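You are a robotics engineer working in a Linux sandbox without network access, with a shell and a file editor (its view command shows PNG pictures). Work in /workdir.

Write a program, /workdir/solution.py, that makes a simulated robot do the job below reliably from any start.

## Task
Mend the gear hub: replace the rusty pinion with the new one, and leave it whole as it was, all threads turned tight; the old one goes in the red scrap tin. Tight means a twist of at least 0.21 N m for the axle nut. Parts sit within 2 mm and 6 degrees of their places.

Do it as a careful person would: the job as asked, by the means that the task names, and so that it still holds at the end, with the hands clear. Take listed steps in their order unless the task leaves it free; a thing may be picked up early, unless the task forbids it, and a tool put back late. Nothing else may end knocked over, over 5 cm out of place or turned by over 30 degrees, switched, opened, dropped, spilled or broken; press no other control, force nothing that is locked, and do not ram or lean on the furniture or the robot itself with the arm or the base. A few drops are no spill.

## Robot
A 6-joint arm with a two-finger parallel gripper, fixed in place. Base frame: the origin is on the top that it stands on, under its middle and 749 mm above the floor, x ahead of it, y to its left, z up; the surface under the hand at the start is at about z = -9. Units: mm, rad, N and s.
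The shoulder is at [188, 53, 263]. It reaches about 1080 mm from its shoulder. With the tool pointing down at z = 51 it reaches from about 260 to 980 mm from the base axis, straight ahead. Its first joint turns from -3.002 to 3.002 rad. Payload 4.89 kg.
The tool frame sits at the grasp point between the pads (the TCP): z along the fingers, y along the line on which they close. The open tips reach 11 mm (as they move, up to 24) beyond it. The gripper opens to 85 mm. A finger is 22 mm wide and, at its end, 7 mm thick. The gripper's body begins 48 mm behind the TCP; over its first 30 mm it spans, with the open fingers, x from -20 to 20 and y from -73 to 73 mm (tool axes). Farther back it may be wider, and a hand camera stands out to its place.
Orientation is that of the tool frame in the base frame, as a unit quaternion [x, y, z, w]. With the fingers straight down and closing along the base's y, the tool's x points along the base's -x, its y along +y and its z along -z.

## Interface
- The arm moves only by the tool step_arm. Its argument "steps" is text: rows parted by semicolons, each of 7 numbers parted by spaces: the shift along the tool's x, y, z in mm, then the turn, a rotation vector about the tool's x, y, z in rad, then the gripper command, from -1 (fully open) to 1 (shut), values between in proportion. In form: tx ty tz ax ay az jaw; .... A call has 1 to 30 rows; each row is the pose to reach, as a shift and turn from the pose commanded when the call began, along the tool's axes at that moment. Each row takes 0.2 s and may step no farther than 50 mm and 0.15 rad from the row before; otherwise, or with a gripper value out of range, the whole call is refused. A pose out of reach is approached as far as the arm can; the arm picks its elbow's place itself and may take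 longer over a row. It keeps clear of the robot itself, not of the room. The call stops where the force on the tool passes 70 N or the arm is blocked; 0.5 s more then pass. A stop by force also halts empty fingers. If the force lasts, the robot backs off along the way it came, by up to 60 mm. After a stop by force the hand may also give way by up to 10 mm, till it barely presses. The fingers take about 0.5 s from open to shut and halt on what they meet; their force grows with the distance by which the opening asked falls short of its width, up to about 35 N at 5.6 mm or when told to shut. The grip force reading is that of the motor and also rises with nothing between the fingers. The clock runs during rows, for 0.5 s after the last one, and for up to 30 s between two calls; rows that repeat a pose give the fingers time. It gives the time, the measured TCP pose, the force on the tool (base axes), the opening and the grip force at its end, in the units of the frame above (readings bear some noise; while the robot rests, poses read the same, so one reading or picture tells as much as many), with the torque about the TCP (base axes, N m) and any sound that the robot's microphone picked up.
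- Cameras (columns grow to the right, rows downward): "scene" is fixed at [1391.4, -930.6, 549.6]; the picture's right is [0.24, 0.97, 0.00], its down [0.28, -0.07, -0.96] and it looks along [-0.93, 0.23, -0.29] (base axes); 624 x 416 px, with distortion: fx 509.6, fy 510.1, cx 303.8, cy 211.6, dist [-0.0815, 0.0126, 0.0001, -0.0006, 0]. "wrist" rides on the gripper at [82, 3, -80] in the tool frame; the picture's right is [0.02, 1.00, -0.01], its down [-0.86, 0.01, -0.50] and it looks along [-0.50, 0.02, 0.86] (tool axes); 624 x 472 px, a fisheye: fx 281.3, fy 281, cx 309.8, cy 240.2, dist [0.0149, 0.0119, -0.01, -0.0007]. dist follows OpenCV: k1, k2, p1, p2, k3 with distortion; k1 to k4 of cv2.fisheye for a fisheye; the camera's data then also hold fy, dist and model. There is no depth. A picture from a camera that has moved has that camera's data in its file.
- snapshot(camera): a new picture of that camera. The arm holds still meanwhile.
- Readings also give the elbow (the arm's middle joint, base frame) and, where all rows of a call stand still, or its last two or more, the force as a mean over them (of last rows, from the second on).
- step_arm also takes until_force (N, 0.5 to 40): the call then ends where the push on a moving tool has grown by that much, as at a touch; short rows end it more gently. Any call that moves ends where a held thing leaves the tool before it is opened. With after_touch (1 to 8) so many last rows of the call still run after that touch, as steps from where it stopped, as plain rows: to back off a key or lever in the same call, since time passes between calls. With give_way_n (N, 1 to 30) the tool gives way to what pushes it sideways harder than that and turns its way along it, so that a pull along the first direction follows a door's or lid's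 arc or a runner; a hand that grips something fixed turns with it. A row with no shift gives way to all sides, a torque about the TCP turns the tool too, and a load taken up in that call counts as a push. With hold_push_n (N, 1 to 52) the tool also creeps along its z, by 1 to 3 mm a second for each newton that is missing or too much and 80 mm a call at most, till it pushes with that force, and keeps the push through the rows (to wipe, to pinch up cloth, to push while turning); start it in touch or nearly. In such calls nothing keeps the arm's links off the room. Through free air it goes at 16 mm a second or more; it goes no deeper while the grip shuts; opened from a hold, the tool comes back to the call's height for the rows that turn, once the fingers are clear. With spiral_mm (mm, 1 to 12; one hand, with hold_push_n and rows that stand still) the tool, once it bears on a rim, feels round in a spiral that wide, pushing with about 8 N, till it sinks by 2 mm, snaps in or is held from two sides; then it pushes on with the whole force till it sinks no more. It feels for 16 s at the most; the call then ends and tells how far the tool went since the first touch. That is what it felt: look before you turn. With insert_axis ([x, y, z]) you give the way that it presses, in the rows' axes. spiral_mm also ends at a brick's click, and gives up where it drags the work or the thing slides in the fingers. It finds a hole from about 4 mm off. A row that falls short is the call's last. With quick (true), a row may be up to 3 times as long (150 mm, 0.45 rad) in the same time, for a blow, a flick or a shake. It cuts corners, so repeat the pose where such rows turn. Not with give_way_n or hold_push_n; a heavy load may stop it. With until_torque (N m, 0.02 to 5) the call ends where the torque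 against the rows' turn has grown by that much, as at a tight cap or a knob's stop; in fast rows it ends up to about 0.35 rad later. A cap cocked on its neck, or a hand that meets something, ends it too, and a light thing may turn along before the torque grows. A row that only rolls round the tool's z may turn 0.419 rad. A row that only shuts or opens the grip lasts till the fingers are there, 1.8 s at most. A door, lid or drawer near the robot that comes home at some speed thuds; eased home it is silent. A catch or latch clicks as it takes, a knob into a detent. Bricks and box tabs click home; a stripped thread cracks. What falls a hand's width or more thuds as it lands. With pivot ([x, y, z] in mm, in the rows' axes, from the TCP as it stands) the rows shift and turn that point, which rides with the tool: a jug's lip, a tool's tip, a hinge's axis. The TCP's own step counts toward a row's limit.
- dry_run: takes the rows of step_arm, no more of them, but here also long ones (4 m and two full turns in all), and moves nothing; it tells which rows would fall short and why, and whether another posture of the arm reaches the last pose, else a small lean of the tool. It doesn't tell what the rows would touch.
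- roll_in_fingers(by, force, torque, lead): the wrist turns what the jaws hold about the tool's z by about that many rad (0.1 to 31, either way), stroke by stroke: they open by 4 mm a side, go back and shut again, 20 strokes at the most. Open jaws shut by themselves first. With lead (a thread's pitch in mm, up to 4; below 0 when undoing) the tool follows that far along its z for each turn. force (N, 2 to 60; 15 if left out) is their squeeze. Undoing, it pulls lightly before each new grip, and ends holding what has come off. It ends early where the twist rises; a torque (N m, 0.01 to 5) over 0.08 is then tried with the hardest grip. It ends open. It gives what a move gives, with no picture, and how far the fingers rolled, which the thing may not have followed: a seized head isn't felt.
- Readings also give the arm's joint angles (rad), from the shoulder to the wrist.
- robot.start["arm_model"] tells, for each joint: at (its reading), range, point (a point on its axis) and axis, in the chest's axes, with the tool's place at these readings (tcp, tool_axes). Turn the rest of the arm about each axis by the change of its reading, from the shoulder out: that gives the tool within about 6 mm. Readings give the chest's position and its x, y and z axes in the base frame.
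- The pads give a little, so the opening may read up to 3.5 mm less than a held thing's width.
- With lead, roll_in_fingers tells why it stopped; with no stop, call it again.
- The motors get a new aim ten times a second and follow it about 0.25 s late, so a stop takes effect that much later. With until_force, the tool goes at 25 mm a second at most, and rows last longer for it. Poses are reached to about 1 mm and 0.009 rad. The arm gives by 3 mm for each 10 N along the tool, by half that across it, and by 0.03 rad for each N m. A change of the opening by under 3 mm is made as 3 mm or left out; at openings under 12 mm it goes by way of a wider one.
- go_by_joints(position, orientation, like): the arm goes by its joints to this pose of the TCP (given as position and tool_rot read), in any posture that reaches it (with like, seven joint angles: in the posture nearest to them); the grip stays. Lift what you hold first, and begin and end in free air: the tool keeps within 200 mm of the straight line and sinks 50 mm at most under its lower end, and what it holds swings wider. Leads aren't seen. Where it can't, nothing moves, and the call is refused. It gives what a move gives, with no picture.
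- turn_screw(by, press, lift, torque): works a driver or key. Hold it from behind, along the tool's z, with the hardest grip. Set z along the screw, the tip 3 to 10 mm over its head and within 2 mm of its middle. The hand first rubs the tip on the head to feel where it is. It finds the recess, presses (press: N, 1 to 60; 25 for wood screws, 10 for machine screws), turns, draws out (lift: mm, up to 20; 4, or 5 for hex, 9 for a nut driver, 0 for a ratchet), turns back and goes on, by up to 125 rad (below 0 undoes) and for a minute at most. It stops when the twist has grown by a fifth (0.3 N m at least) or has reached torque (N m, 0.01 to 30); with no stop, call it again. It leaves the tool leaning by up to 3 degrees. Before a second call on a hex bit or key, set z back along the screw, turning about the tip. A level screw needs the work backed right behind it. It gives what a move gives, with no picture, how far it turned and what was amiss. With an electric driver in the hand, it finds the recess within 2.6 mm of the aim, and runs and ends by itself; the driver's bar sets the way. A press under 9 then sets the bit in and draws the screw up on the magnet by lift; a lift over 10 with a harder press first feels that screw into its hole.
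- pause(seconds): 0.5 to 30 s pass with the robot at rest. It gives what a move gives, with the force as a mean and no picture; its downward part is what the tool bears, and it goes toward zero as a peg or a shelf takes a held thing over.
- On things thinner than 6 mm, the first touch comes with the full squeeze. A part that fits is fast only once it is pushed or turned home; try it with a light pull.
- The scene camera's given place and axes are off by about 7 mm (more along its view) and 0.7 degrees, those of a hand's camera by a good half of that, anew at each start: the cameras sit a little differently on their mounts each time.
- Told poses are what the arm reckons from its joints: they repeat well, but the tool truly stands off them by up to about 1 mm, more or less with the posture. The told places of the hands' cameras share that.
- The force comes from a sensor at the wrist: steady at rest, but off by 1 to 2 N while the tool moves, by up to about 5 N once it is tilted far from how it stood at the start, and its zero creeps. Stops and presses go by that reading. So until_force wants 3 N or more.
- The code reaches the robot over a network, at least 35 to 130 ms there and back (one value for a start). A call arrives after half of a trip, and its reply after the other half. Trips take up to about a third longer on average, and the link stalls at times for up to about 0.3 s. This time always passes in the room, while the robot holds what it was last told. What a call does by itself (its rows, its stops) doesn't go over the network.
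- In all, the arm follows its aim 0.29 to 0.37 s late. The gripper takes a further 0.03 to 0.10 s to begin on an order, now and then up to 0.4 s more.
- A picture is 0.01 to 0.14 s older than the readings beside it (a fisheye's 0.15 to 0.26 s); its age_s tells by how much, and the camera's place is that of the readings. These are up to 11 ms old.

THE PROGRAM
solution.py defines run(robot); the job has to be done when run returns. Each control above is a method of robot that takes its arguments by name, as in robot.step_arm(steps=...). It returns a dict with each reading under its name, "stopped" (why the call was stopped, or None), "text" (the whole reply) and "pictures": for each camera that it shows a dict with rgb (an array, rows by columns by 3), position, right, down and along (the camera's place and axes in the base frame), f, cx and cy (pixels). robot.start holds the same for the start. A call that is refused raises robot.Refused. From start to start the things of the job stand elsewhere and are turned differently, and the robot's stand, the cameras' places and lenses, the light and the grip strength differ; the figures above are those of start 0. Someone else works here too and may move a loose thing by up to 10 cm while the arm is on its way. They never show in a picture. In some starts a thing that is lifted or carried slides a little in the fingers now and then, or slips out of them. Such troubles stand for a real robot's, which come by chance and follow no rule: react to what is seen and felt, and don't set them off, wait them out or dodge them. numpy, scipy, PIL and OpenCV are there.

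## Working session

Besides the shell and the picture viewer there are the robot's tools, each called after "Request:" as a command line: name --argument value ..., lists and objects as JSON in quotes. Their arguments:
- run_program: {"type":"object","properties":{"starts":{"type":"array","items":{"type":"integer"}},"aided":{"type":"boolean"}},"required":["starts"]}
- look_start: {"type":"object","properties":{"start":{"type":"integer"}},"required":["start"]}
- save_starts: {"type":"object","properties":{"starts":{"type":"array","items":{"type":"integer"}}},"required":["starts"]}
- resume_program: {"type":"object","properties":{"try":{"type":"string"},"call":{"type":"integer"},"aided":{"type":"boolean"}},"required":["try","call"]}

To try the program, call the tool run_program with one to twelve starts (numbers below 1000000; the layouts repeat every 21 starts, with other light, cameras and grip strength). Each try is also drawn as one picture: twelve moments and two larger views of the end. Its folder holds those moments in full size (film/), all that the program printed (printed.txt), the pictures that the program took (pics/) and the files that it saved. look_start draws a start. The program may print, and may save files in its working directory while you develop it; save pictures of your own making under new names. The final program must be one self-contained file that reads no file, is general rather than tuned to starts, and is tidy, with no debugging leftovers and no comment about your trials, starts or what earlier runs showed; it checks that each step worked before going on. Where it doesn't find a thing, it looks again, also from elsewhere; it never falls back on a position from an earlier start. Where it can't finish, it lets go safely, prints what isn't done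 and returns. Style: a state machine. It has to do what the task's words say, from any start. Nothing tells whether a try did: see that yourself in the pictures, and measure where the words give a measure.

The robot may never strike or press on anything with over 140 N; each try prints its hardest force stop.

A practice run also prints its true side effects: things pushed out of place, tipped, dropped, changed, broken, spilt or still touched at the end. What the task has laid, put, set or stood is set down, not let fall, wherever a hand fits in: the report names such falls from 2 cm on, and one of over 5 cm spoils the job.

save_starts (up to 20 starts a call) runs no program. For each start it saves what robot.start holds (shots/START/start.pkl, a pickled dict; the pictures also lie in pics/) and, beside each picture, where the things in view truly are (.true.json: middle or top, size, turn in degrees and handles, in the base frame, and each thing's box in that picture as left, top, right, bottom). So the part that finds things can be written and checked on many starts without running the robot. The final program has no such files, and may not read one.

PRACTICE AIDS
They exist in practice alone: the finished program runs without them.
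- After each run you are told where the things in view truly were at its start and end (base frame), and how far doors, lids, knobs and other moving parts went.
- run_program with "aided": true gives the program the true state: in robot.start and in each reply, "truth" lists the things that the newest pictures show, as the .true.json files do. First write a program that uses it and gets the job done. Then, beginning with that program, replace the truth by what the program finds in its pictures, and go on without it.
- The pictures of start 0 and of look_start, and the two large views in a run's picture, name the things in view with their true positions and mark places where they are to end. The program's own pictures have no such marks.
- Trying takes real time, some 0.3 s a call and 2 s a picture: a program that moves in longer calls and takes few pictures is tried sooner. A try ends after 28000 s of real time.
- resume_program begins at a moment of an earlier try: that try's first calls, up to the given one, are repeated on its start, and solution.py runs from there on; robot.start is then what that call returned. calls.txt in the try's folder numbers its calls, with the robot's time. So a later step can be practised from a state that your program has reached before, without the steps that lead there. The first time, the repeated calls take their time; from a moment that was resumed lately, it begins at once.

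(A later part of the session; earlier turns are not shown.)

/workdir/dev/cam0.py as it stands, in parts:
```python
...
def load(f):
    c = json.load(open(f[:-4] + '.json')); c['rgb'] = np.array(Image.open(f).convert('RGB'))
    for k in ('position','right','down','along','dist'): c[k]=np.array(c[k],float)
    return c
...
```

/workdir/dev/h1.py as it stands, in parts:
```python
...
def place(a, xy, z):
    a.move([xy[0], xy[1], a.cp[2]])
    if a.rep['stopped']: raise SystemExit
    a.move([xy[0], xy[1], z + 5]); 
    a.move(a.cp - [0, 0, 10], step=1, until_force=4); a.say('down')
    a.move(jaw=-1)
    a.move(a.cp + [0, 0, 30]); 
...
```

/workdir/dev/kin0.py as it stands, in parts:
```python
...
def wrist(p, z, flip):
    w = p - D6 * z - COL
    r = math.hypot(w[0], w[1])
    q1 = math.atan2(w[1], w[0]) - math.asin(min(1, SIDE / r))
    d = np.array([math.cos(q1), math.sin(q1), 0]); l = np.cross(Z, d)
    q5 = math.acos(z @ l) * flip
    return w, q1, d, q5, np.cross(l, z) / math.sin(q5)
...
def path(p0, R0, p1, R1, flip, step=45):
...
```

View /tmp/a.png

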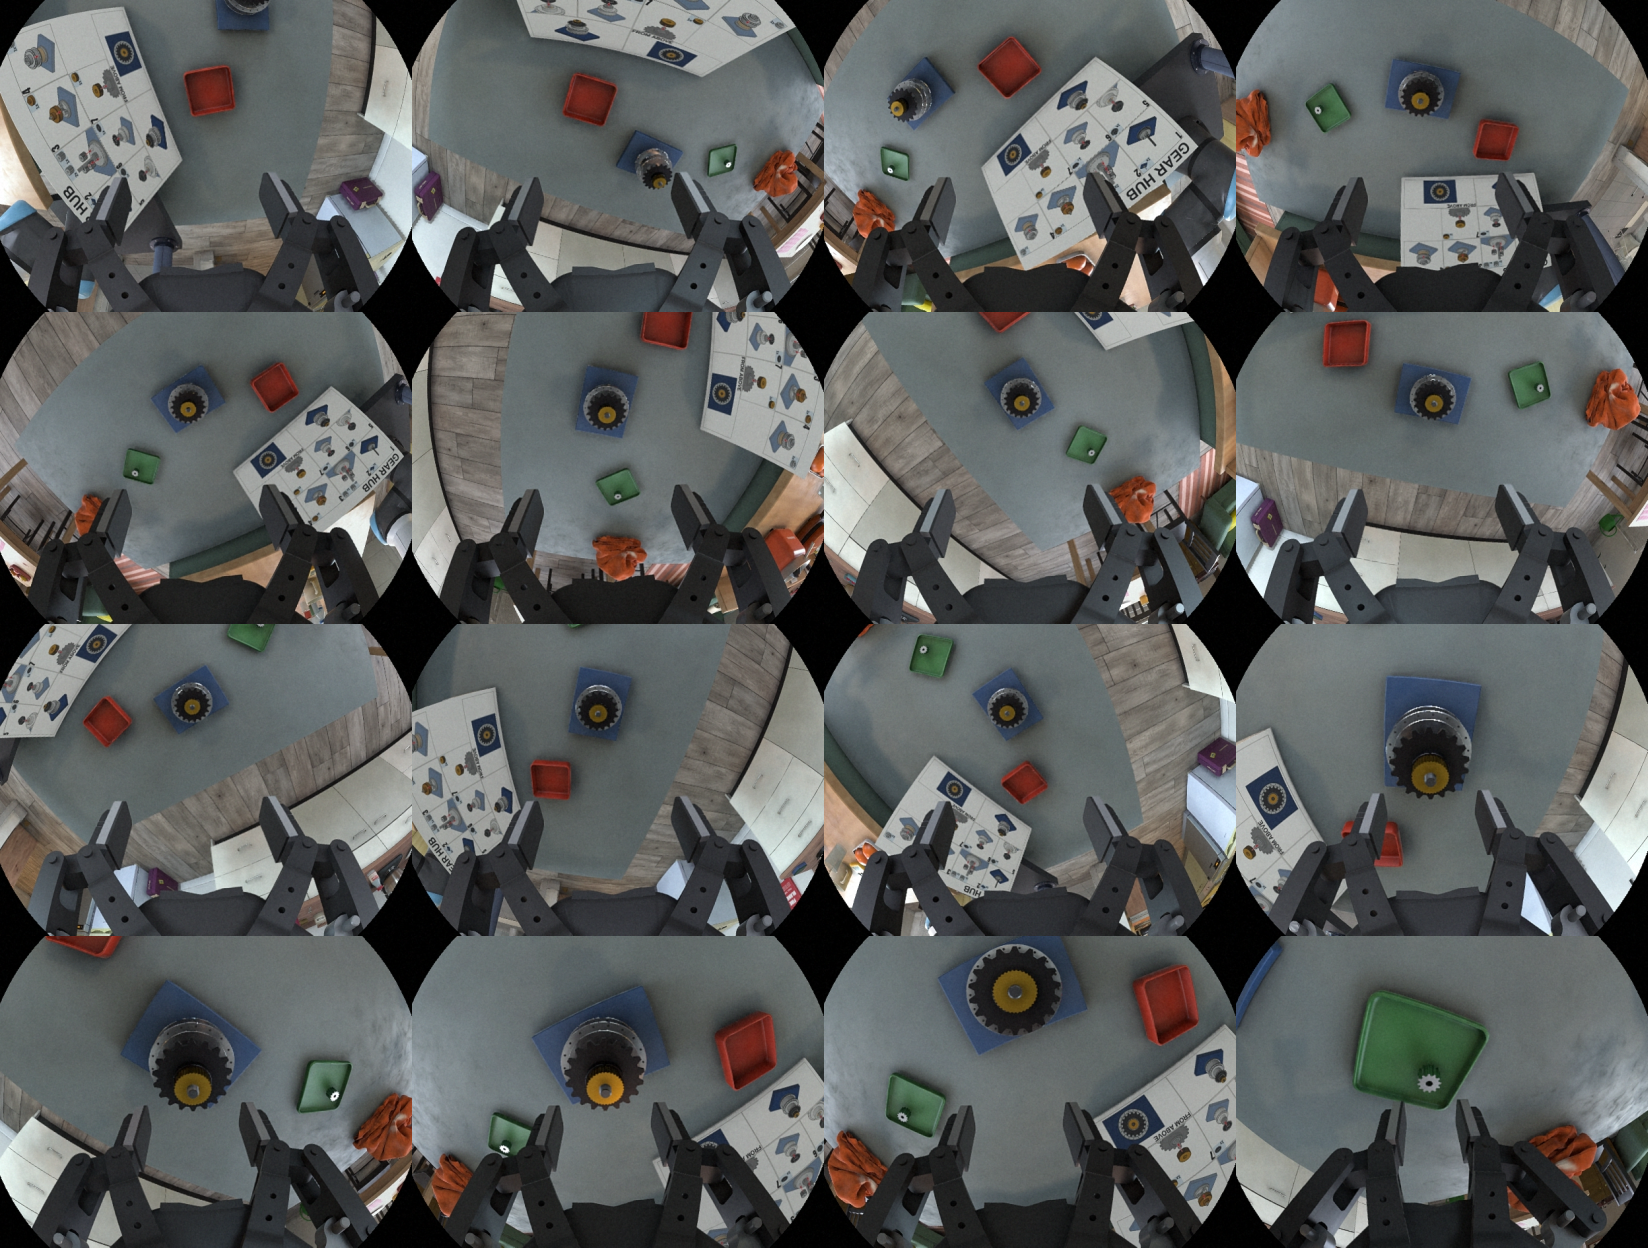

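```bash
mkdir -p /workdir/src; cd /workdir/src; cat > a_head.py <<'E'
import math
import time
from collections import Counter, namedtuple

import cv2
import numpy as np
from scipy import ndimage
from scipy.optimize import least_squares
from scipy.spatial.transform import Rotation

UP = np.array([0.0, 0.0, 1.0])


def unit(angle):
    return np.array([math.cos(angle), math.sin(angle), 0.0])


def wrap(angle, period=2 * math.pi):
    return (angle + period / 2) % period - period / 2


def at_height(point, z):
    return np.array([point[0], point[1], z], float)


def apart(a, b):
    """Distance between two points as seen from above."""
    return math.hypot(a[0] - b[0], a[1] - b[1])


def tip_length(opening):
    """How far the fingertips reach beyond the TCP at this opening."""
    return math.sqrt(57.5 ** 2 - (opening / 2 - 5.5) ** 2) - 33


E
cat > c_pic.py <<'E'
class Picture:
    """A picture with the pose and lens of its camera, and the hand as it stood."""

    def __init__(self, data, hand=None, opening=85.0):
        self.rgb = data["rgb"].astype(np.float32)
        self.lens = data
        self.hand, self.opening = hand, opening
        self.place = self.told_place = np.array(data["position"], float)
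        self.axes = self.told_axes = np.column_stack([data["right"], data["down"], data["along"]])

    def correct(self, mount):
        """Apply a shift and turn (tool axes) of the camera on its bracket."""
        R = self.hand.R
        self.place = self.told_place + R @ mount[:3]
        self.axes = R @ Rotation.from_rotvec(mount[3:]).as_matrix() @ R.T @ self.told_axes
        return self

    def project(self, points):
        x, y, z = np.moveaxis((points - self.place) @ self.axes, -1, 0)
        k = self.lens["dist"]
        r = np.hypot(x, y) + 1e-6
        t = np.arctan2(r, z)
        if self.lens["model"] == "fisheye":
            t2 = t * t
            bent = np.where(t < 1.1, t * (1 + t2 * (k[0] + t2 * (k[1] + t2 * (k[2] + t2 * k[3])))), 9)
        else:
            a = np.tan(np.minimum(t, 0.8))
            bent = np.where(t < 0.8, a * (1 + a * a * (k[0] + a * a * k[1])), 9)
        return np.stack([self.lens["f"] * x * bent / r + self.lens["cx"],
                         self.lens["fy"] * y * bent / r + self.lens["cy"]], -1)

    def colours(self, points):
        """Colours at a two-dimensional array of points."""
        uv = self.project(points).astype(np.float32)
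        return cv2.remap(self.rgb, uv, None, cv2.INTER_CUBIC, borderMode=cv2.BORDER_REPLICATE).clip(0, 255)

    def shows(self, points):
        """Which points lie in the frame and not behind the hand."""
        uv = self.project(points)
        seen = ((uv > 1) & (uv < np.array(self.rgb.shape[1::-1]) - 2)).all(-1)
        if self.hand is None:
            return seen
        eye = self.hand.R.T @ (self.place - self.hand.p)
        dx, dy, dz = np.moveaxis((points - self.place) @ self.hand.R, -1, 0)
        for face in (-13, 13):
            t = (face - eye[0]) / np.minimum(dx, -1e-3)
            out = abs(eye[1] + t * dy) - self.opening / 2
            back = tip_length(self.opening) - (eye[2] + t * dz)
            finger = (back > -5) & (out > -5 - np.maximum(0, back - 35)) & (out < 14 + 0.5 * back)
            seen &= ~finger & (eye[2] + t * dz > -42)
        return seen


def level_grid(middle, half, cell):
    """Points of a level square; rows run along y, columns along x."""
    steps = np.arange(-round(half / cell), round(half / cell) + 1) * cell
    x, y = np.meshgrid(steps, steps)
    return np.dstack([x, y, 0 * x]) + middle


def mosaic(pictures, grid):
    """The median colour that the pictures give each point; black where none shows it."""
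    seen = np.array([p.shows(grid) for p in pictures])
    layers = np.sort(np.where(seen[..., None], [p.colours(grid) for p in pictures], np.inf), axis=0)
    count = seen.sum(0)[None, ..., None]
    low, high = (np.take_along_axis(layers, k, 0)[0] for k in (np.maximum(count - 1, 0) // 2, count // 2))
    return np.where(count[0] > 0, (low + high) / 2, 0).astype(np.float32)


E
cat > /workdir/dev/off.py <<'E'
import sys, glob, pickle; sys.path.insert(0,'/workdir/dev')
from cam0 import grid as sheet, load
def src(*names):
    return ''.join(open(f'/workdir/src/{n}.py').read() for n in names)
from collections import namedtuple
Pose=namedtuple('Pose','p R flip')
STARTS=[0, 1, 2, 3, 4, 6, 7, 8, 9, 11, 14, 19]
def data(s,run='016'):
    D=pickle.load(open(f'/workdir/runs/{run}_start{s}/data.pkl','rb')); T={}
    for d in D: T.update(d['truth'])
    return D,T
E
cd ../dev; cat > /tmp/t.py <<'E'
exec(open('/workdir/dev/off.py').read()); exec(src('a_head','c_pic'))
ims=[]
for s in STARTS:
    D,T=data(s); P=[Picture(d['cam'],Pose(d['p'],d['R'],1),d['w']) for d in D if d['tag']=='survey']
    t=time.time(); m=mosaic(P,level_grid(at_height(T['hub holder']['centre'],-5),500,2.5)); 
    ims.append(m[::-1].astype(np.uint8))
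print(time.time()-t)
sheet(ims,4,'/tmp/a.png')
E
python3 /tmp/t.py
```

```text
0.16381549835205078
```

View /tmp/a.png

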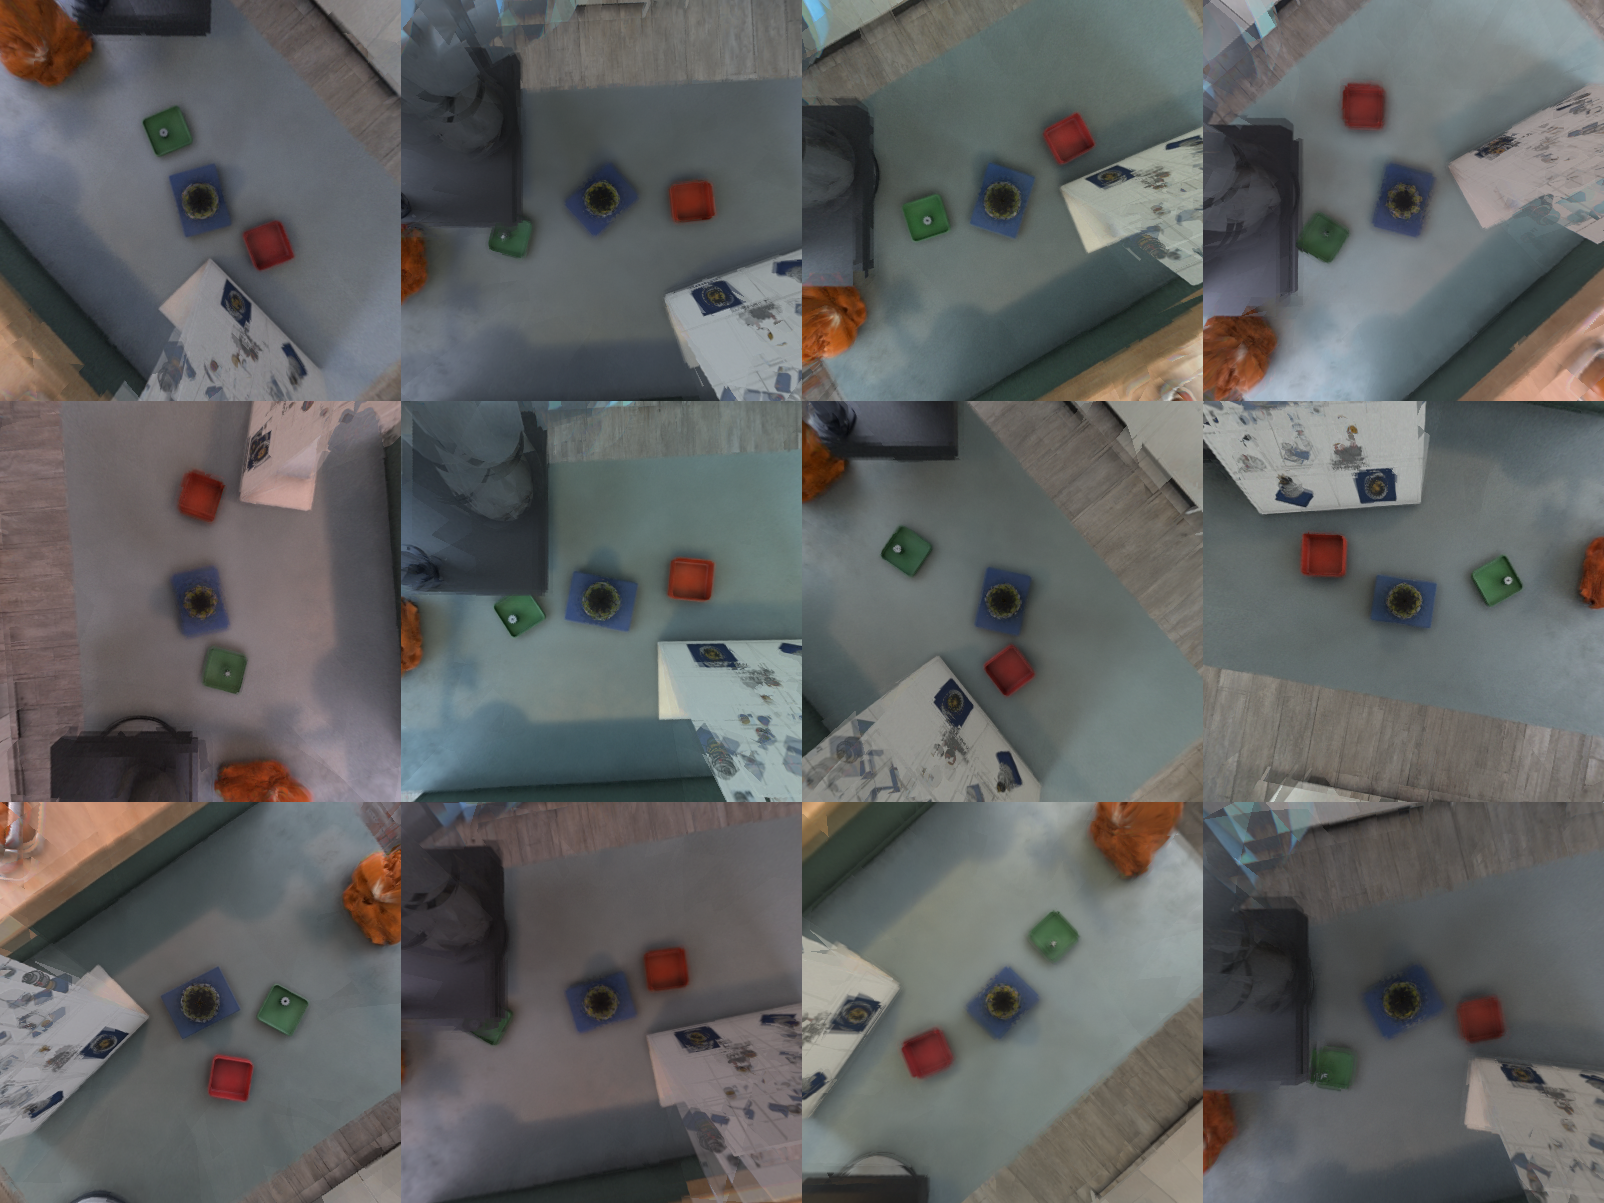

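```bash
cd /workdir/dev; cat > /tmp/t.py <<'E'
exec(open('/workdir/dev/off.py').read()); exec(src('a_head','c_pic'))
ims=[]
for s in STARTS:
    D,T=data(s); P=[Picture(d['cam'],Pose(d['p'],d['R'],1),d['w']) for d in D if d['tag'] in('calib','dish')]
    for p in P[1:4]: ims.append(p.colours(level_grid(at_height(T['hub holder']['centre'],T['axle nut']['foot_top_z'][1]),40,.4))[::-1].astype(np.uint8))
    ims.append(P[4].colours(level_grid(at_height(T['new pinion']['centre'],T['new pinion']['foot_top_z'][1]),20,.2))[::-1].astype(np.uint8))
    h=T['hub holder']; print(s,h['size'],h['foot_top_z'],T['axle nut']['foot_top_z'],T['sprocket']['foot_top_z'],T['new pinion']['size'])
sheet(ims,8,'/tmp/a.png')
E
python3 /tmp/t.py
```

```text
0 [155.0, 116.0, 125.0] [-9.0, 116.0] [97.0, 110.0] [84.0, 96.0] [20.0, 19.0, 16.0]
1 [150.0, 113.0, 121.0] [-3.0, 118.0] [99.0, 111.0] [87.0, 98.0] [20.0, 19.0, 16.0]
2 [160.0, 120.0, 129.0] [-6.0, 123.0] [103.0, 116.0] [90.0, 102.0] [21.0, 20.0, 17.0]
3 [159.0, 119.0, 128.0] [-3.0, 125.0] [106.0, 119.0] [93.0, 104.0] [21.0, 20.0, 17.0]
4 [152.0, 114.0, 122.0] [-6.0, 117.0] [97.0, 110.0] [86.0, 97.0] [20.0, 19.0, 16.0]
6 [157.0, 118.0, 127.0] [-1.0, 126.0] [106.0, 118.0] [94.0, 106.0] [20.0, 19.0, 17.0]
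7 [148.0, 111.0, 119.0] [-6.0, 113.0] [94.0, 106.0] [83.0, 94.0] [19.0, 18.0, 16.0]
8 [148.0, 111.0, 120.0] [-7.0, 113.0] [93.0, 105.0] [83.0, 93.0] [19.0, 18.0, 16.0]
9 [159.0, 119.0, 128.0] [-10.0, 118.0] [98.0, 110.0] [86.0, 98.0] [21.0, 20.0, 17.0]
11 [150.0, 113.0, 121.0] [-8.0, 113.0] [94.0, 106.0] [83.0, 94.0] [20.0, 19.0, 16.0]
14 [150.0, 113.0, 121.0] [-2.0, 119.0] [99.0, 111.0] [88.0, 99.0] [20.0, 19.0, 16.0]
19 [164.0, 123.0, 132.0] [-5.0, 127.0] [106.0, 119.0] [94.0, 106.0] [21.0, 20.0, 17.0]
```

View /tmp/a.png

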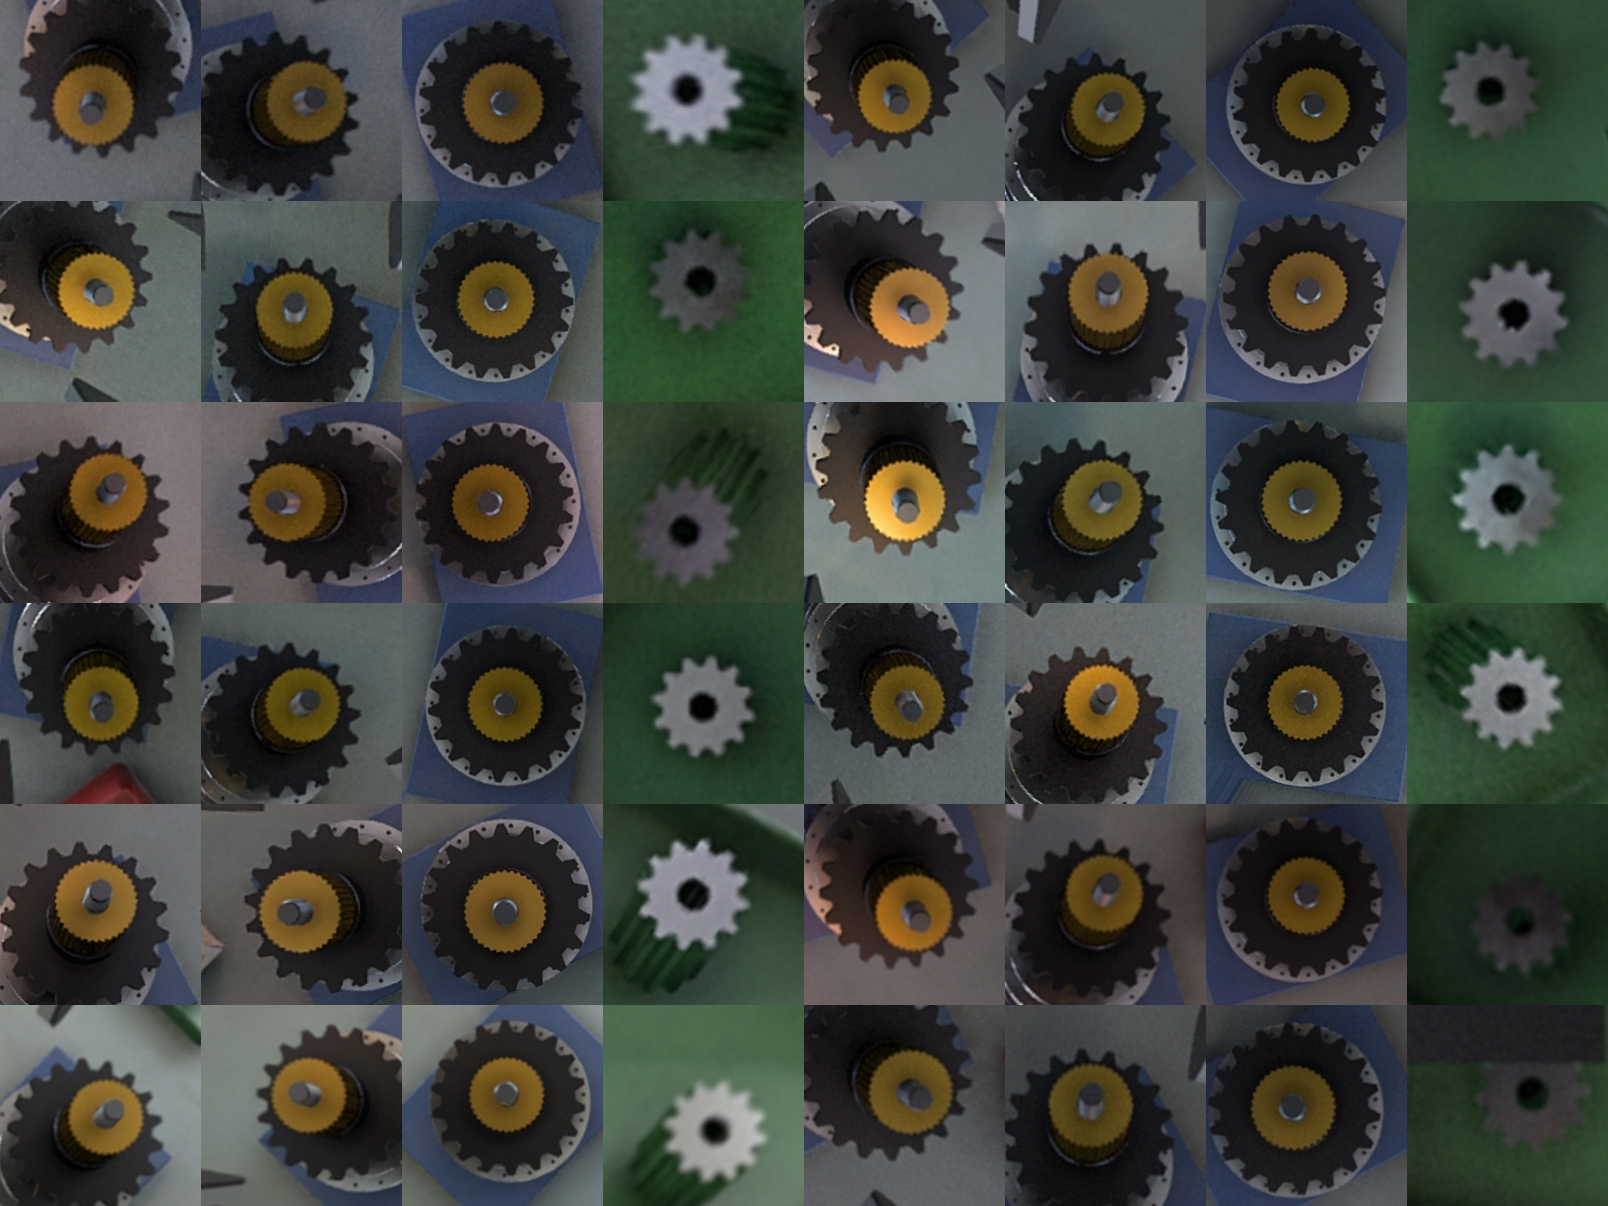

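```bash
cd /workdir/dev; cat > /tmp/t.py <<'E'
exec(open('/workdir/dev/off.py').read()); exec(src('a_head','c_pic'))
fs=sorted(glob.glob('/workdir/runs/007_start10/pics/*wrist.png')+glob.glob('/workdir/runs/008_start10/pics/*wrist.png')+glob.glob('/workdir/runs/009_start10/pics/*wrist.png')+glob.glob('/workdir/runs/010_start10/pics/*wrist.png'))
print(len(fs))
ims=[]
for f in fs:
    i=load(f)['rgb'][0:330,150:480].copy(); cv2.putText(i,f.split('/')[3][:3]+'/'+f.split('/')[-1][:3],(2,14),0,.5,(255,255,0),1); ims.append(cv2.resize(i,None,fx=.62,fy=.62,interpolation=cv2.INTER_AREA))
sheet(ims[:48],8,'/tmp/a.png')
E
python3 /tmp/t.py
```

```text
40
```

View /tmp/a.png

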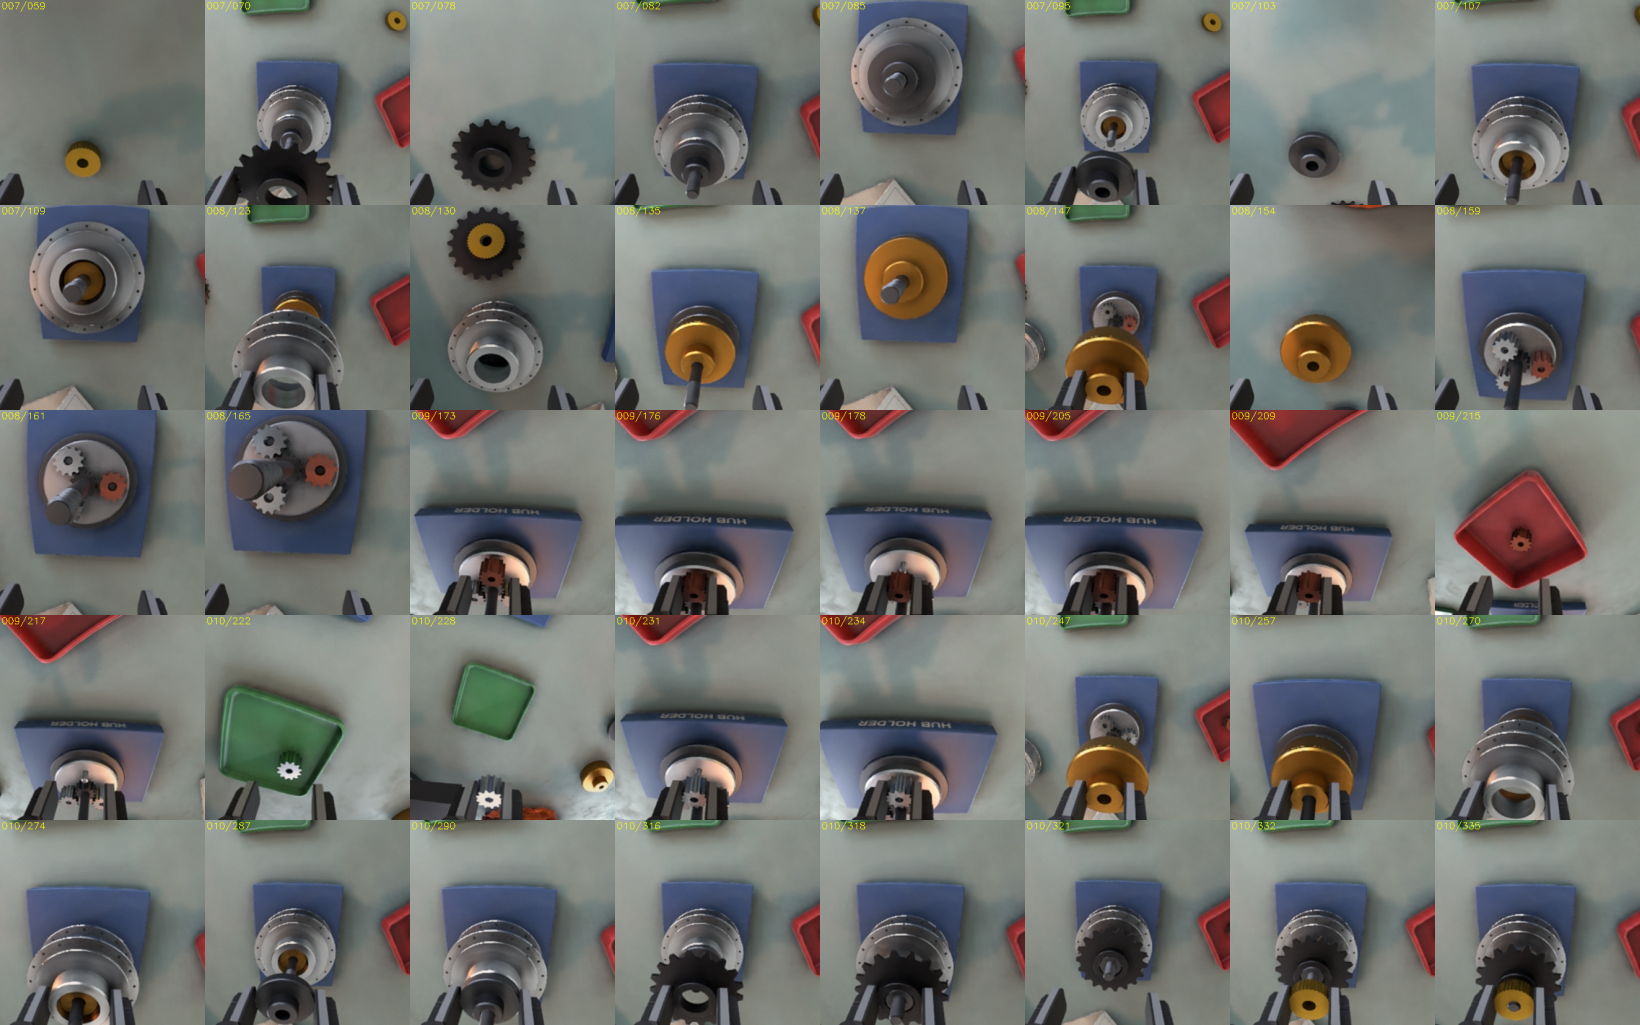

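```bash
cd /workdir/src; cat > d_match.py <<'E'
Rim = namedtuple("Rim", "height radius teeth depth", defaults=(0, 0.0))
Sighting = namedtuple("Sighting", "score foot phase scale")


def edge_field(picture, middle, half, cell):
    """Edges on a level plane: doubled direction, of length 1 on the locally strongest edge."""
    grid = level_grid(middle, half, cell)
    shade = cv2.GaussianBlur(np.sqrt(picture.colours(grid) + 30), (0, 0), 0.55 / cell)
    along_y, along_x = np.gradient(shade, cell, axis=(0, 1))
    energy = (along_x ** 2 + along_y ** 2).sum(-1)
    strongest = cv2.GaussianBlur(ndimage.maximum_filter(energy, round(1.6 / cell) * 2 + 1), (0, 0), 0.5 / cell)
    return ((along_x + 1j * along_y) ** 2).sum(-1) / (strongest + 0.02) * picture.shows(grid)


def outline(rim, phase, scale):
    """Points of a rim as complex numbers, and their doubled normals."""
    angle = np.linspace(0, 2 * math.pi, 144, endpoint=False)
    radius = rim.radius + rim.depth * np.tanh(1.5 * np.cos(rim.teeth * angle))
    points = scale * radius * np.exp(1j * (angle + phase))
    tangent = np.roll(points, -1) - np.roll(points, 1)
    return points, -(tangent / abs(tangent)) ** 2


def match(picture, rims, foot, reach, scales):
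    """The best place within reach of foot for an upright part with these rims."""
    cell = 0.8
    half = reach + max(scales) * max(r.radius + r.depth for r in rims) + 2
    teeth = max(r.teeth for r in rims)
    fields = [edge_field(picture, foot + UP * r.height * np.mean(scales), half, cell) for r in rims]
    grid = level_grid(foot, half, cell)
    outside = np.linalg.norm(grid - foot, axis=-1) > reach
    peaks = []
    for scale in scales:
        for phase in np.arange(6) * math.pi / (3 * teeth) if teeth else [0.0]:
            total = 0
            for rim, field in zip(rims, fields):
                points, normals = outline(rim, phase, scale / cell)
                n = math.ceil(abs(points).max())
                kernel = np.zeros((2 * n + 1, 2 * n + 1), np.complex64)
                np.add.at(kernel, (points.imag.round().astype(int) + n, points.real.round().astype(int) + n), normals)
                total += sum(cv2.filter2D(np.float32(f(field)), -1, f(kernel)) for f in (np.real, np.imag))
            total[outside] = -np.inf
            best = np.unravel_index(total.argmax(), total.shape)
            peaks.append(Sighting(total[best], grid[best], phase, scale))
    return refine(picture, rims, max(peaks, key=lambda p: p.score), len(scales) > 1)


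def refine(picture, rims, rough, free_scale):
    """Slide, turn and, if allowed, grow the rims until they lie on the edges."""
    cell = 0.3
    fields = [edge_field(picture, rough.foot + UP * r.height * rough.scale, 1.05 * rough.scale * r.radius + 5, cell)
              for r in rims]

    def varied(v):
        return rough.foot + [v[0], v[1], 0], rough.phase + 0.05 * v[2], rough.scale + 0.03 * v[3] * free_scale

    def misfit(v):
        fits = []
        for rim, field in zip(rims, fields):
            points, normals = outline(rim, *varied(v)[1:])
            at = np.array([points.imag + v[1], points.real + v[0]]) / cell + len(field) // 2
            fits.append((ndimage.map_coordinates(field, at, order=1) * normals.conj()).real.mean())
        return -np.mean(fits)

    simplex = np.vstack([np.zeros(4), 0.4 * np.eye(4)])
    best = minimize(misfit, np.zeros(4), method="Nelder-Mead",
                    options=dict(initial_simplex=simplex, xatol=np.inf, fatol=1e-4))
    return Sighting(-best.fun, *varied(best.x))


def calibrate(pictures, rim, top):
    """From views of one level circle near top: the camera's mount, the circle's middle and its scale."""
    mount, scales, reach = np.zeros(6), np.arange(0.88, 1.25, 0.05), 25
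    flat = [rim._replace(height=0)]
    compass = np.array([unit(k * math.pi / 2) for k in range(4)])
    for _ in range(2):
        views = []
        for picture in pictures:
            seen = match(picture.correct(mount), flat, top, reach, scales)
            if seen.score > 0.4:
                rays = seen.foot + seen.scale * rim.radius * compass - picture.place
                views.append((picture, rays @ picture.axes, np.linalg.norm(rays[0]) / 1500))

        def misses(v):
            out = [v[:3] / 4, v[3:6] / 0.008]
            for picture, rays, blur in views:
                rays = rays @ picture.correct(v[:6]).axes.T
                hits = picture.place + rays * (v[8] - picture.place[2]) / rays[:, 2:]
                out.append((np.linalg.norm(hits - v[6:9], axis=1) - v[9] * rim.radius) / blur)
            return np.concatenate(out)

        if len(views) < 0.7 * len(pictures):
            return None
        fit = least_squares(misses, np.r_[mount, top, np.mean(scales)], loss="soft_l1", x_scale="jac")
        mount, top, scale = fit.x[:6], fit.x[6:9], fit.x[9]
        scales, reach = [scale - 0.01, scale + 0.01], 4
    print(len(views), np.percentile(abs(fit.fun[6:]),[50,90,100]).round(2))  #DEV
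    return (mount, top, scale) if np.percentile(abs(fit.fun), 80) < 3 else None


E
sed -i 's/import least_squares/import least_squares, minimize/' a_head.py
cd ../dev; cat > /tmp/t.py <<'E'
exec(open('/workdir/dev/off.py').read()); exec(src('a_head','c_pic','d_match'))
np.set_printoptions(suppress=True,precision=2,linewidth=200)
C={}
for s in STARTS:
    D,T=data(s); P=[Picture(d['cam'],Pose(d['p'],d['R'],1),d['w']) for d in D if d['tag'] in('calib','survey')]
    h=T['hub holder']; top=at_height(h['centre'],T['axle nut']['foot_top_z'][1]); t=time.time()
    m,tp,sc=calibrate(P,Rim(12.3,14.3),at_height(top+[5,-5,0],112)); C[s]=(m,tp,sc)
    st=(h['size'][0]+h['size'][1]+h['size'][2])/(150+112.5+121)
    print(s,m[:3],np.degrees(m[3:]),tp-top,'%.3f %.3f'%(sc,sc/st),'%.1f s'%(time.time()-t))
pickle.dump(C,open('/tmp/C.pkl','wb'))
E
python3 /tmp/t.py
```

```text
12 [1.19 2.17 4.04]
0 [ 1.38  2.29 -0.4 ] [ 0.36 -0.38 -0.18] [-0.83  0.23  3.73] 1.105 1.070 0.6 s
12 [0.83 1.69 2.95]
1 [ 0.29  2.41 -1.27] [-0.51 -0.4   0.54] [ 0.09  0.45 -2.92] 1.059 1.058 0.5 s
12 [0.95 1.88 2.77]
2 [ 1.94 -2.58 -0.42] [-0.09 -0.36  0.06] [-0.04 -0.12 -7.36] 1.130 1.060 0.5 s
12 [0.95 2.09 4.06]
3 [ 4.35  0.45 -0.04] [-0.15  0.05 -0.3 ] [-0.07  0.07 -1.87] 1.125 1.062 0.5 s
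12 [0.65 1.77 4.09]
4 [ 5.21 -0.2  -1.83] [-0.15 -0.12 -0.15] [-0.05 -0.35  2.73] 1.072 1.060 0.5 s
12 [0.64 1.99 3.61]
6 [ 0.17 -1.05 -2.38] [ 0.09 -0.31 -0.32] [-0.46  0.22  3.27] 1.111 1.060 0.5 s
12 [0.82 1.93 2.48]
7 [ 1.   -0.53  0.44] [-0.4  -0.3   0.04] [ 0.68 -0.13 -1.  ] 1.045 1.060 0.5 s
12 [0.85 1.94 2.82]
8 [ 1.28 -0.71  0.14] [ 0.07 -0.36  0.52] [-0.01 -0.39 -0.59] 1.049 1.061 0.5 s
12 [0.72 1.7  4.16]
9 [ 0.06 -3.72  0.91] [-0.61 -0.33  0.13] [ 0.14 -0.35  1.82] 1.119 1.057 0.5 s
12 [1.29 2.72 3.56]
11 [ 5.01 -1.03 -0.84] [ 0.08 -0.43  0.51] [-0.59 -0.63  2.39] 1.065 1.063 0.5 s
12 [1.23 2.68 4.75]
14 [ 0.33  3.8  -0.5 ] [-0.48 -0.25  0.12] [ 0.21 -0.29 -2.37] 1.071 1.070 0.5 s
12 [1.23 2.39 3.55]
19 [-0.32 -3.25 -0.77] [ 0.56 -0.62  0.68] [-0.23  0.24  2.56] 1.162 1.063 0.5 s
```

```bash
cd /workdir/dev; cat > /tmp/t.py <<'E'
exec(open('/workdir/dev/off.py').read()); exec(src('a_head','c_pic','d_match').replace('    print(len(views)','    FIT[:]=fit.fun[6:];#'))
np.set_printoptions(suppress=True,precision=2,linewidth=200)
C={};FIT=[];A=[];E=[]
PIN=[Rim(16,8.8,12,0.95),Rim(16,2.9)]
for s in STARTS:
    D,T=data(s); P=[Picture(d['cam'],Pose(d['p'],d['R'],1),d['w']) for d in D if d['tag'] in('calib','survey','dish')]
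    h=T['hub holder']; top=at_height(h['centre'],T['axle nut']['foot_top_z'][1]); t=time.time()
    m,tp,sc=calibrate(P[:-1],Rim(12.3,15.17),at_height(top+[5,-5,0],112)); A.append(np.reshape(FIT,(-1,4)).mean(1))
    m[2]+=tp[2]-top[2]; C[s]=(m,tp,sc)
    p=P[-1].correct(m); n=T['new pinion']; foot=at_height(n['centre'],n['foot_top_z'][0]); t=time.time()
    r=match(p,PIN,foot+[20,10,0],110,[sc]); e=p.hand.R.T@(r.foot-foot); E.append(e)
    r2=match(p,PIN,foot,3,[sc-.01,sc+.01])
    print(s,m[:3],'%.2f'%r.score,e,'phase %.1f'%wrap(math.degrees(r.phase)-n['yaw'],30),'%.3f'%(r2.scale/sc),'%.2fs'%(time.time()-t))
print(np.mean(A,0),np.mean(E,0),np.std(E,0))
pickle.dump(C,open('/tmp/C.pkl','wb'))
E
python3 /tmp/t.py
```

```text
0 [1.39 2.3  3.31] 0.61 [-0.65  0.31  0.13] phase 9.9 1.060 0.15s
1 [ 0.29  2.41 -4.2 ] 0.66 [0.17 0.21 0.06] phase 9.3 1.043 0.13s
2 [ 1.95 -2.57 -7.78] 0.64 [0.12 0.12 0.04] phase 10.4 1.037 0.13s
3 [ 4.33  0.46 -1.93] 0.60 [0.22 0.09 0.13] phase 10.1 1.048 0.13s
4 [ 5.2  -0.17  0.92] 0.63 [-0.49  0.2   0.1 ] phase 10.2 1.052 0.13s
6 [ 0.22 -1.07  0.87] 0.63 [-0.07 -0.25 -0.03] phase 9.8 1.054 0.13s
7 [ 1.02 -0.54 -0.56] 0.69 [-0.11 -0.26 -0.06] phase 10.3 1.050 0.13s
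8 [ 1.29 -0.7  -0.45] 0.67 [-0.27 -0.34  0.05] phase 9.9 1.055 0.13s
9 [ 0.08 -3.74  2.71] 0.66 [ 0.21  0.27 -0.04] phase 10.6 1.057 0.13s
11 [ 5.06 -1.03  1.51] 0.52 [-0.04 -0.78 -0.03] phase 10.2 1.055 0.13s
14 [ 0.32  3.79 -2.89] 0.62 [ 0.99 -0.4  -0.19] phase 9.6 1.031 0.13s
19 [-0.34 -3.25  1.8 ] 0.55 [ 0.05 -0.37  0.02] phase 9.8 1.041 0.14s
[ 0.91  1.12  1.02  1.08  0.7   1.16  0.66  1.12 -0.97 -0.76 -0.64 -1.78] [ 0.01 -0.1   0.01] [0.39 0.33 0.09]
```

```bash
cd /workdir/src; cat > e_survey.py <<'E'
def tinted(image, grey, colour):
    """Which pixels have this colour, judged against the table's grey."""
    r, g, b = np.moveaxis((image + 8) / (grey + 8), -1, 0)
    return {"blue": (b > 1.45 * r) & (b > 1.2 * g),
            "red": (r > 2.0 * g) & (g < 1.3 * b),
            "green": (g > 1.2 * r) & (g > 1.22 * b),
            "brass": (r > 1.8 * b) & (g > 1.5 * b) & (r > g)}[colour].astype(np.float32)


def disc_mean(mask, radius):
    n = 2 * round(radius) + 1
    disc = cv2.getStructuringElement(cv2.MORPH_ELLIPSE, (n, n)).astype(np.float32)
    return cv2.filter2D(mask, -1, disc / disc.sum())


def patchiness(mask, radius):
    """High in the middle of a patch of this radius that has nothing like it around."""
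    around = (2.25 * disc_mean(mask, 1.95 * radius) - disc_mean(mask, 1.3 * radius)) / 1.25
    return disc_mean(mask, radius) - 3 * around


def find_nut(pictures, middle, half):
    """Roughly where a brass nut stands high over a blue holder, or None."""
    cell = 4.0
    low, high = (level_grid(at_height(middle, z), half, cell) for z in (8, 112))
    base, crown = mosaic(pictures, low), mosaic(pictures, high)
    grey = np.median(base[base.any(-1)], axis=0)
    score = (patchiness(tinted(base, grey, "blue"), 85 / cell).clip(0)
             * patchiness(tinted(crown, grey, "brass"), 16 / cell).clip(0))
    print('nut score %.2f' % score.max())  #DEV
    return high.reshape(-1, 3)[score.argmax()] if score.max() > 0.02 else None


def find_tray(pictures, middle, half, grey, colour):
    """The middle of the tin or the dish on the level plane through middle, or None."""
    cell = 3.0
    grid = level_grid(middle, half, cell)
    mask = cv2.morphologyEx(tinted(mosaic(pictures, grid), grey, colour), cv2.MORPH_OPEN, np.ones((3, 3)))
    score = patchiness(mask, 62 / cell)
    print(colour, 'score %.2f' % score.max())  #DEV
    if score.max() < 0.06:
        return None
    points = grid[mask > 0]
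    points = points[np.linalg.norm(points - grid.reshape(-1, 3)[score.argmax()], axis=1) < 85]
    return at_height(cv2.minAreaRect(np.float32(points[:, :2]))[0], middle[2])


def bare_table(pictures, hub):
    """A grid on the table and, for each point, how far the even, empty top reaches around it."""
    cell = 2.5
    grid = level_grid(hub, 420, cell)
    shade = cv2.GaussianBlur(np.log(mosaic(pictures, grid) + 8), (0, 0), 1.5)
    slopes = np.array(np.gradient(shade, cell, axis=(0, 1)))
    light = np.linalg.norm(slopes.mean(-1), axis=0)
    hue = np.linalg.norm(slopes - slopes.mean(-1, keepdims=True), axis=(0, 3))
    labels = ndimage.label(ndimage.binary_opening(light + 3 * hue < 0.011, iterations=6))[0]
    beside = labels[(abs(np.linalg.norm(grid - hub, axis=-1) - 125) < 10) & (labels > 0)]
    even = np.isin(labels, np.flatnonzero(np.bincount(beside) > 0.1 * len(beside)))
    return grid, ndimage.distance_transform_edt(np.pad(even, 1))[1:-1, 1:-1] * cell


def standing_points(picture, others, table):
    """Points well above the table, found by matching the picture's patches in two other views."""
    a, b = np.meshgrid(np.linspace(-1.05, 1.05, 280), np.linspace(-0.8, 0.7, 200))
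    t = np.hypot(a, b)
    rays = np.dstack([a * np.sin(t) / t, b * np.sin(t) / t, np.cos(t)]) @ picture.axes.T

    def patches(view, points):
        grey = view.colours(points).mean(-1)
        mean = cv2.blur(grey, (7, 7))
        return grey, mean, np.sqrt(abs(cv2.blur(grey * grey, (7, 7)) - mean ** 2) + 1)

    grey, mean, spread = patches(picture, picture.place + 500 * rays)
    ranges = 1 / np.linspace(1 / 1400, 1 / 170, 64)
    likeness = np.ones((len(ranges), *grey.shape), np.float32)
    for layer, distance in zip(likeness, ranges):
        for other in others:
            g, m, s = patches(other, picture.place + distance * rays)
            np.minimum(layer, (cv2.blur(grey * g, (7, 7)) - mean * m) / (spread * s), out=layer)
    best = likeness.argmax(0)
    rival = np.where(abs(np.arange(len(ranges))[:, None, None] - best) > 2, likeness, -1).max(0)
    points = picture.place + ranges[best][..., None] * rays
    sure = (likeness.max(0) > np.maximum(0.75, rival + 0.15)) & (spread > 6) & (ranges[best] < 850)
    for view in [picture, *others]:
        sure &= view.shows(points)
    return points[sure & (points[..., 2] > table + 25)]


E
cd ../dev; cat > /tmp/t.py <<'E'
exec(open('/workdir/dev/off.py').read()); exec(src('a_head','c_pic','d_match','e_survey'))
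np.set_printoptions(suppress=True,precision=1,linewidth=200)
C=pickle.load(open('/tmp/C.pkl','rb')); ims=[]; PT={}
import io,contextlib
for s in STARTS:
  buf=io.StringIO()
  with contextlib.redirect_stdout(buf):
    D,T=data(s); pics=lambda tag:[Picture(d['cam'],Pose(d['p'],d['R'],1),d['w']) for d in D if d['tag']==tag]
    h=T['hub holder']; hub=at_height(h['centre'],h['foot_top_z'][0])
    err=lambda a,b: None if a is None else (a-b)[:2]
    print(err(find_nut(pics('first'),D[0]['p'],750),hub),err(find_nut([Picture(D[0]['cam'])],[300,0],900),hub))
    P=[p.correct(C[s][0]) for p in pics('survey')]
    grey=np.median(mosaic(P,level_grid(hub,220,10)).reshape(-1,3),0)
    print(err(find_tray(P,hub+18*UP,500,grey,'red'),T['red scrap tin']['centre']),err(find_tray(P,hub+8*UP,500,grey,'green'),T['green spares dish']['centre']))
    g,free=bare_table(P,hub); m=mosaic(P,g); m[free>0,1]+=25; m[free>60,1]+=25
    t=time.time(); pts=np.vstack([standing_points(P[i],[P[i-1],P[(i+1)%8]],hub[2]) for i in range(8)]); PT[s]=pts; print(len(pts),'%.1fs'%(time.time()-t))
    m=np.ascontiguousarray(m.clip(0,255).astype(np.uint8))
    for p in pts[np.argsort(pts[:,2])]:
        u,v=((p-hub)[:2]/2.5+168).astype(int); c=cv2.applyColorMap(np.uint8([[np.clip(255-p[2]*.8,0,255)]]),cv2.COLORMAP_JET)[0,0]
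        cv2.circle(m,(int(u),int(v)),1,tuple(int(x) for x in c),-1)
    ims.append(m[::-1])
  print(s,buf.getvalue().replace('\n',' '))
sheet(ims,4,'/tmp/a.png'); pickle.dump(PT,open('/tmp/PT.pkl','wb'))
E
python3 /tmp/t.py
```

```text
0 nut score 0.10 nut score 0.19 [0.3 6.4] [20. 15.] red score 0.69 green score 0.70 [ 0.8 -1.9] [0.2 0.2] 13418 4.7s 
1 nut score 0.28 nut score 0.21 [-0.1 -1.4] [14. -9.] red score 0.01 green score 0.35 None [-4.9 -4.5] 11706 4.5s 
2 nut score 0.32 nut score 0.02 [  5.4 -17.6] None red score 0.70 green score 0.71 [0.9 1.2] [1.2 1.1] 12792 4.8s 
3 nut score 0.17 nut score 0.25 [-5.1  7.9] [ -3. -19.] red score 0.71 green score 0.63 [0. 1.] [-1.   1.2] 21239 4.6s 
4 nut score 0.36 nut score 0.15 [10.3 -3.2] [-19. -18.] red score 0.09 green score 0.62 [-0.1 -5.3] [ 0.7 -0.1] 10994 4.6s 
6 nut score 0.35 nut score 0.11 [ 1.7 -0.4] [14. -2.] red score 0.03 green score 0.53 None [-0.9 -2.1] 22951 5.4s 
7 nut score 0.28 nut score 0.27 [-14.4 -10.9] [-7.  7.] red score 0.64 green score 0.54 [ 1.  -0.9] [ 2.6 -0.4] 13067 5.3s 
8 nut score 0.20 nut score 0.27 [-8.5  4.7] [ -4. -13.] red score 0.55 green score 0.69 [-0.1 -3.1] [-0. -3.] 11360 5.1s 
9 nut score 0.13 nut score 0.45 [ 0.5 -4.2] [26.  0.] red score 0.71 green score 0.63 [ 0.5 -1.1] [-0.4  1.8] 14029 5.3s 
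11 nut score 0.23 nut score 0.12 [3.9 0.1] [11. 14.] red score 0.05 green score 0.12 None [ 30.6 -21.6] 17952 5.1s 
14 nut score 0.19 nut score 0.31 [-2.1 -0.4] [  7. -16.] red score 0.72 green score 0.59 [-0.6 -0.4] [-0.7 -2.7] 10434 5.4s 
19 nut score 0.34 nut score 0.27 [  0.9 -11.6] [ 3. 10.] red score 0.60 green score 0.57 [ 0.3 -0.2] [-0.6  0.6] 15234 5.3s 
```

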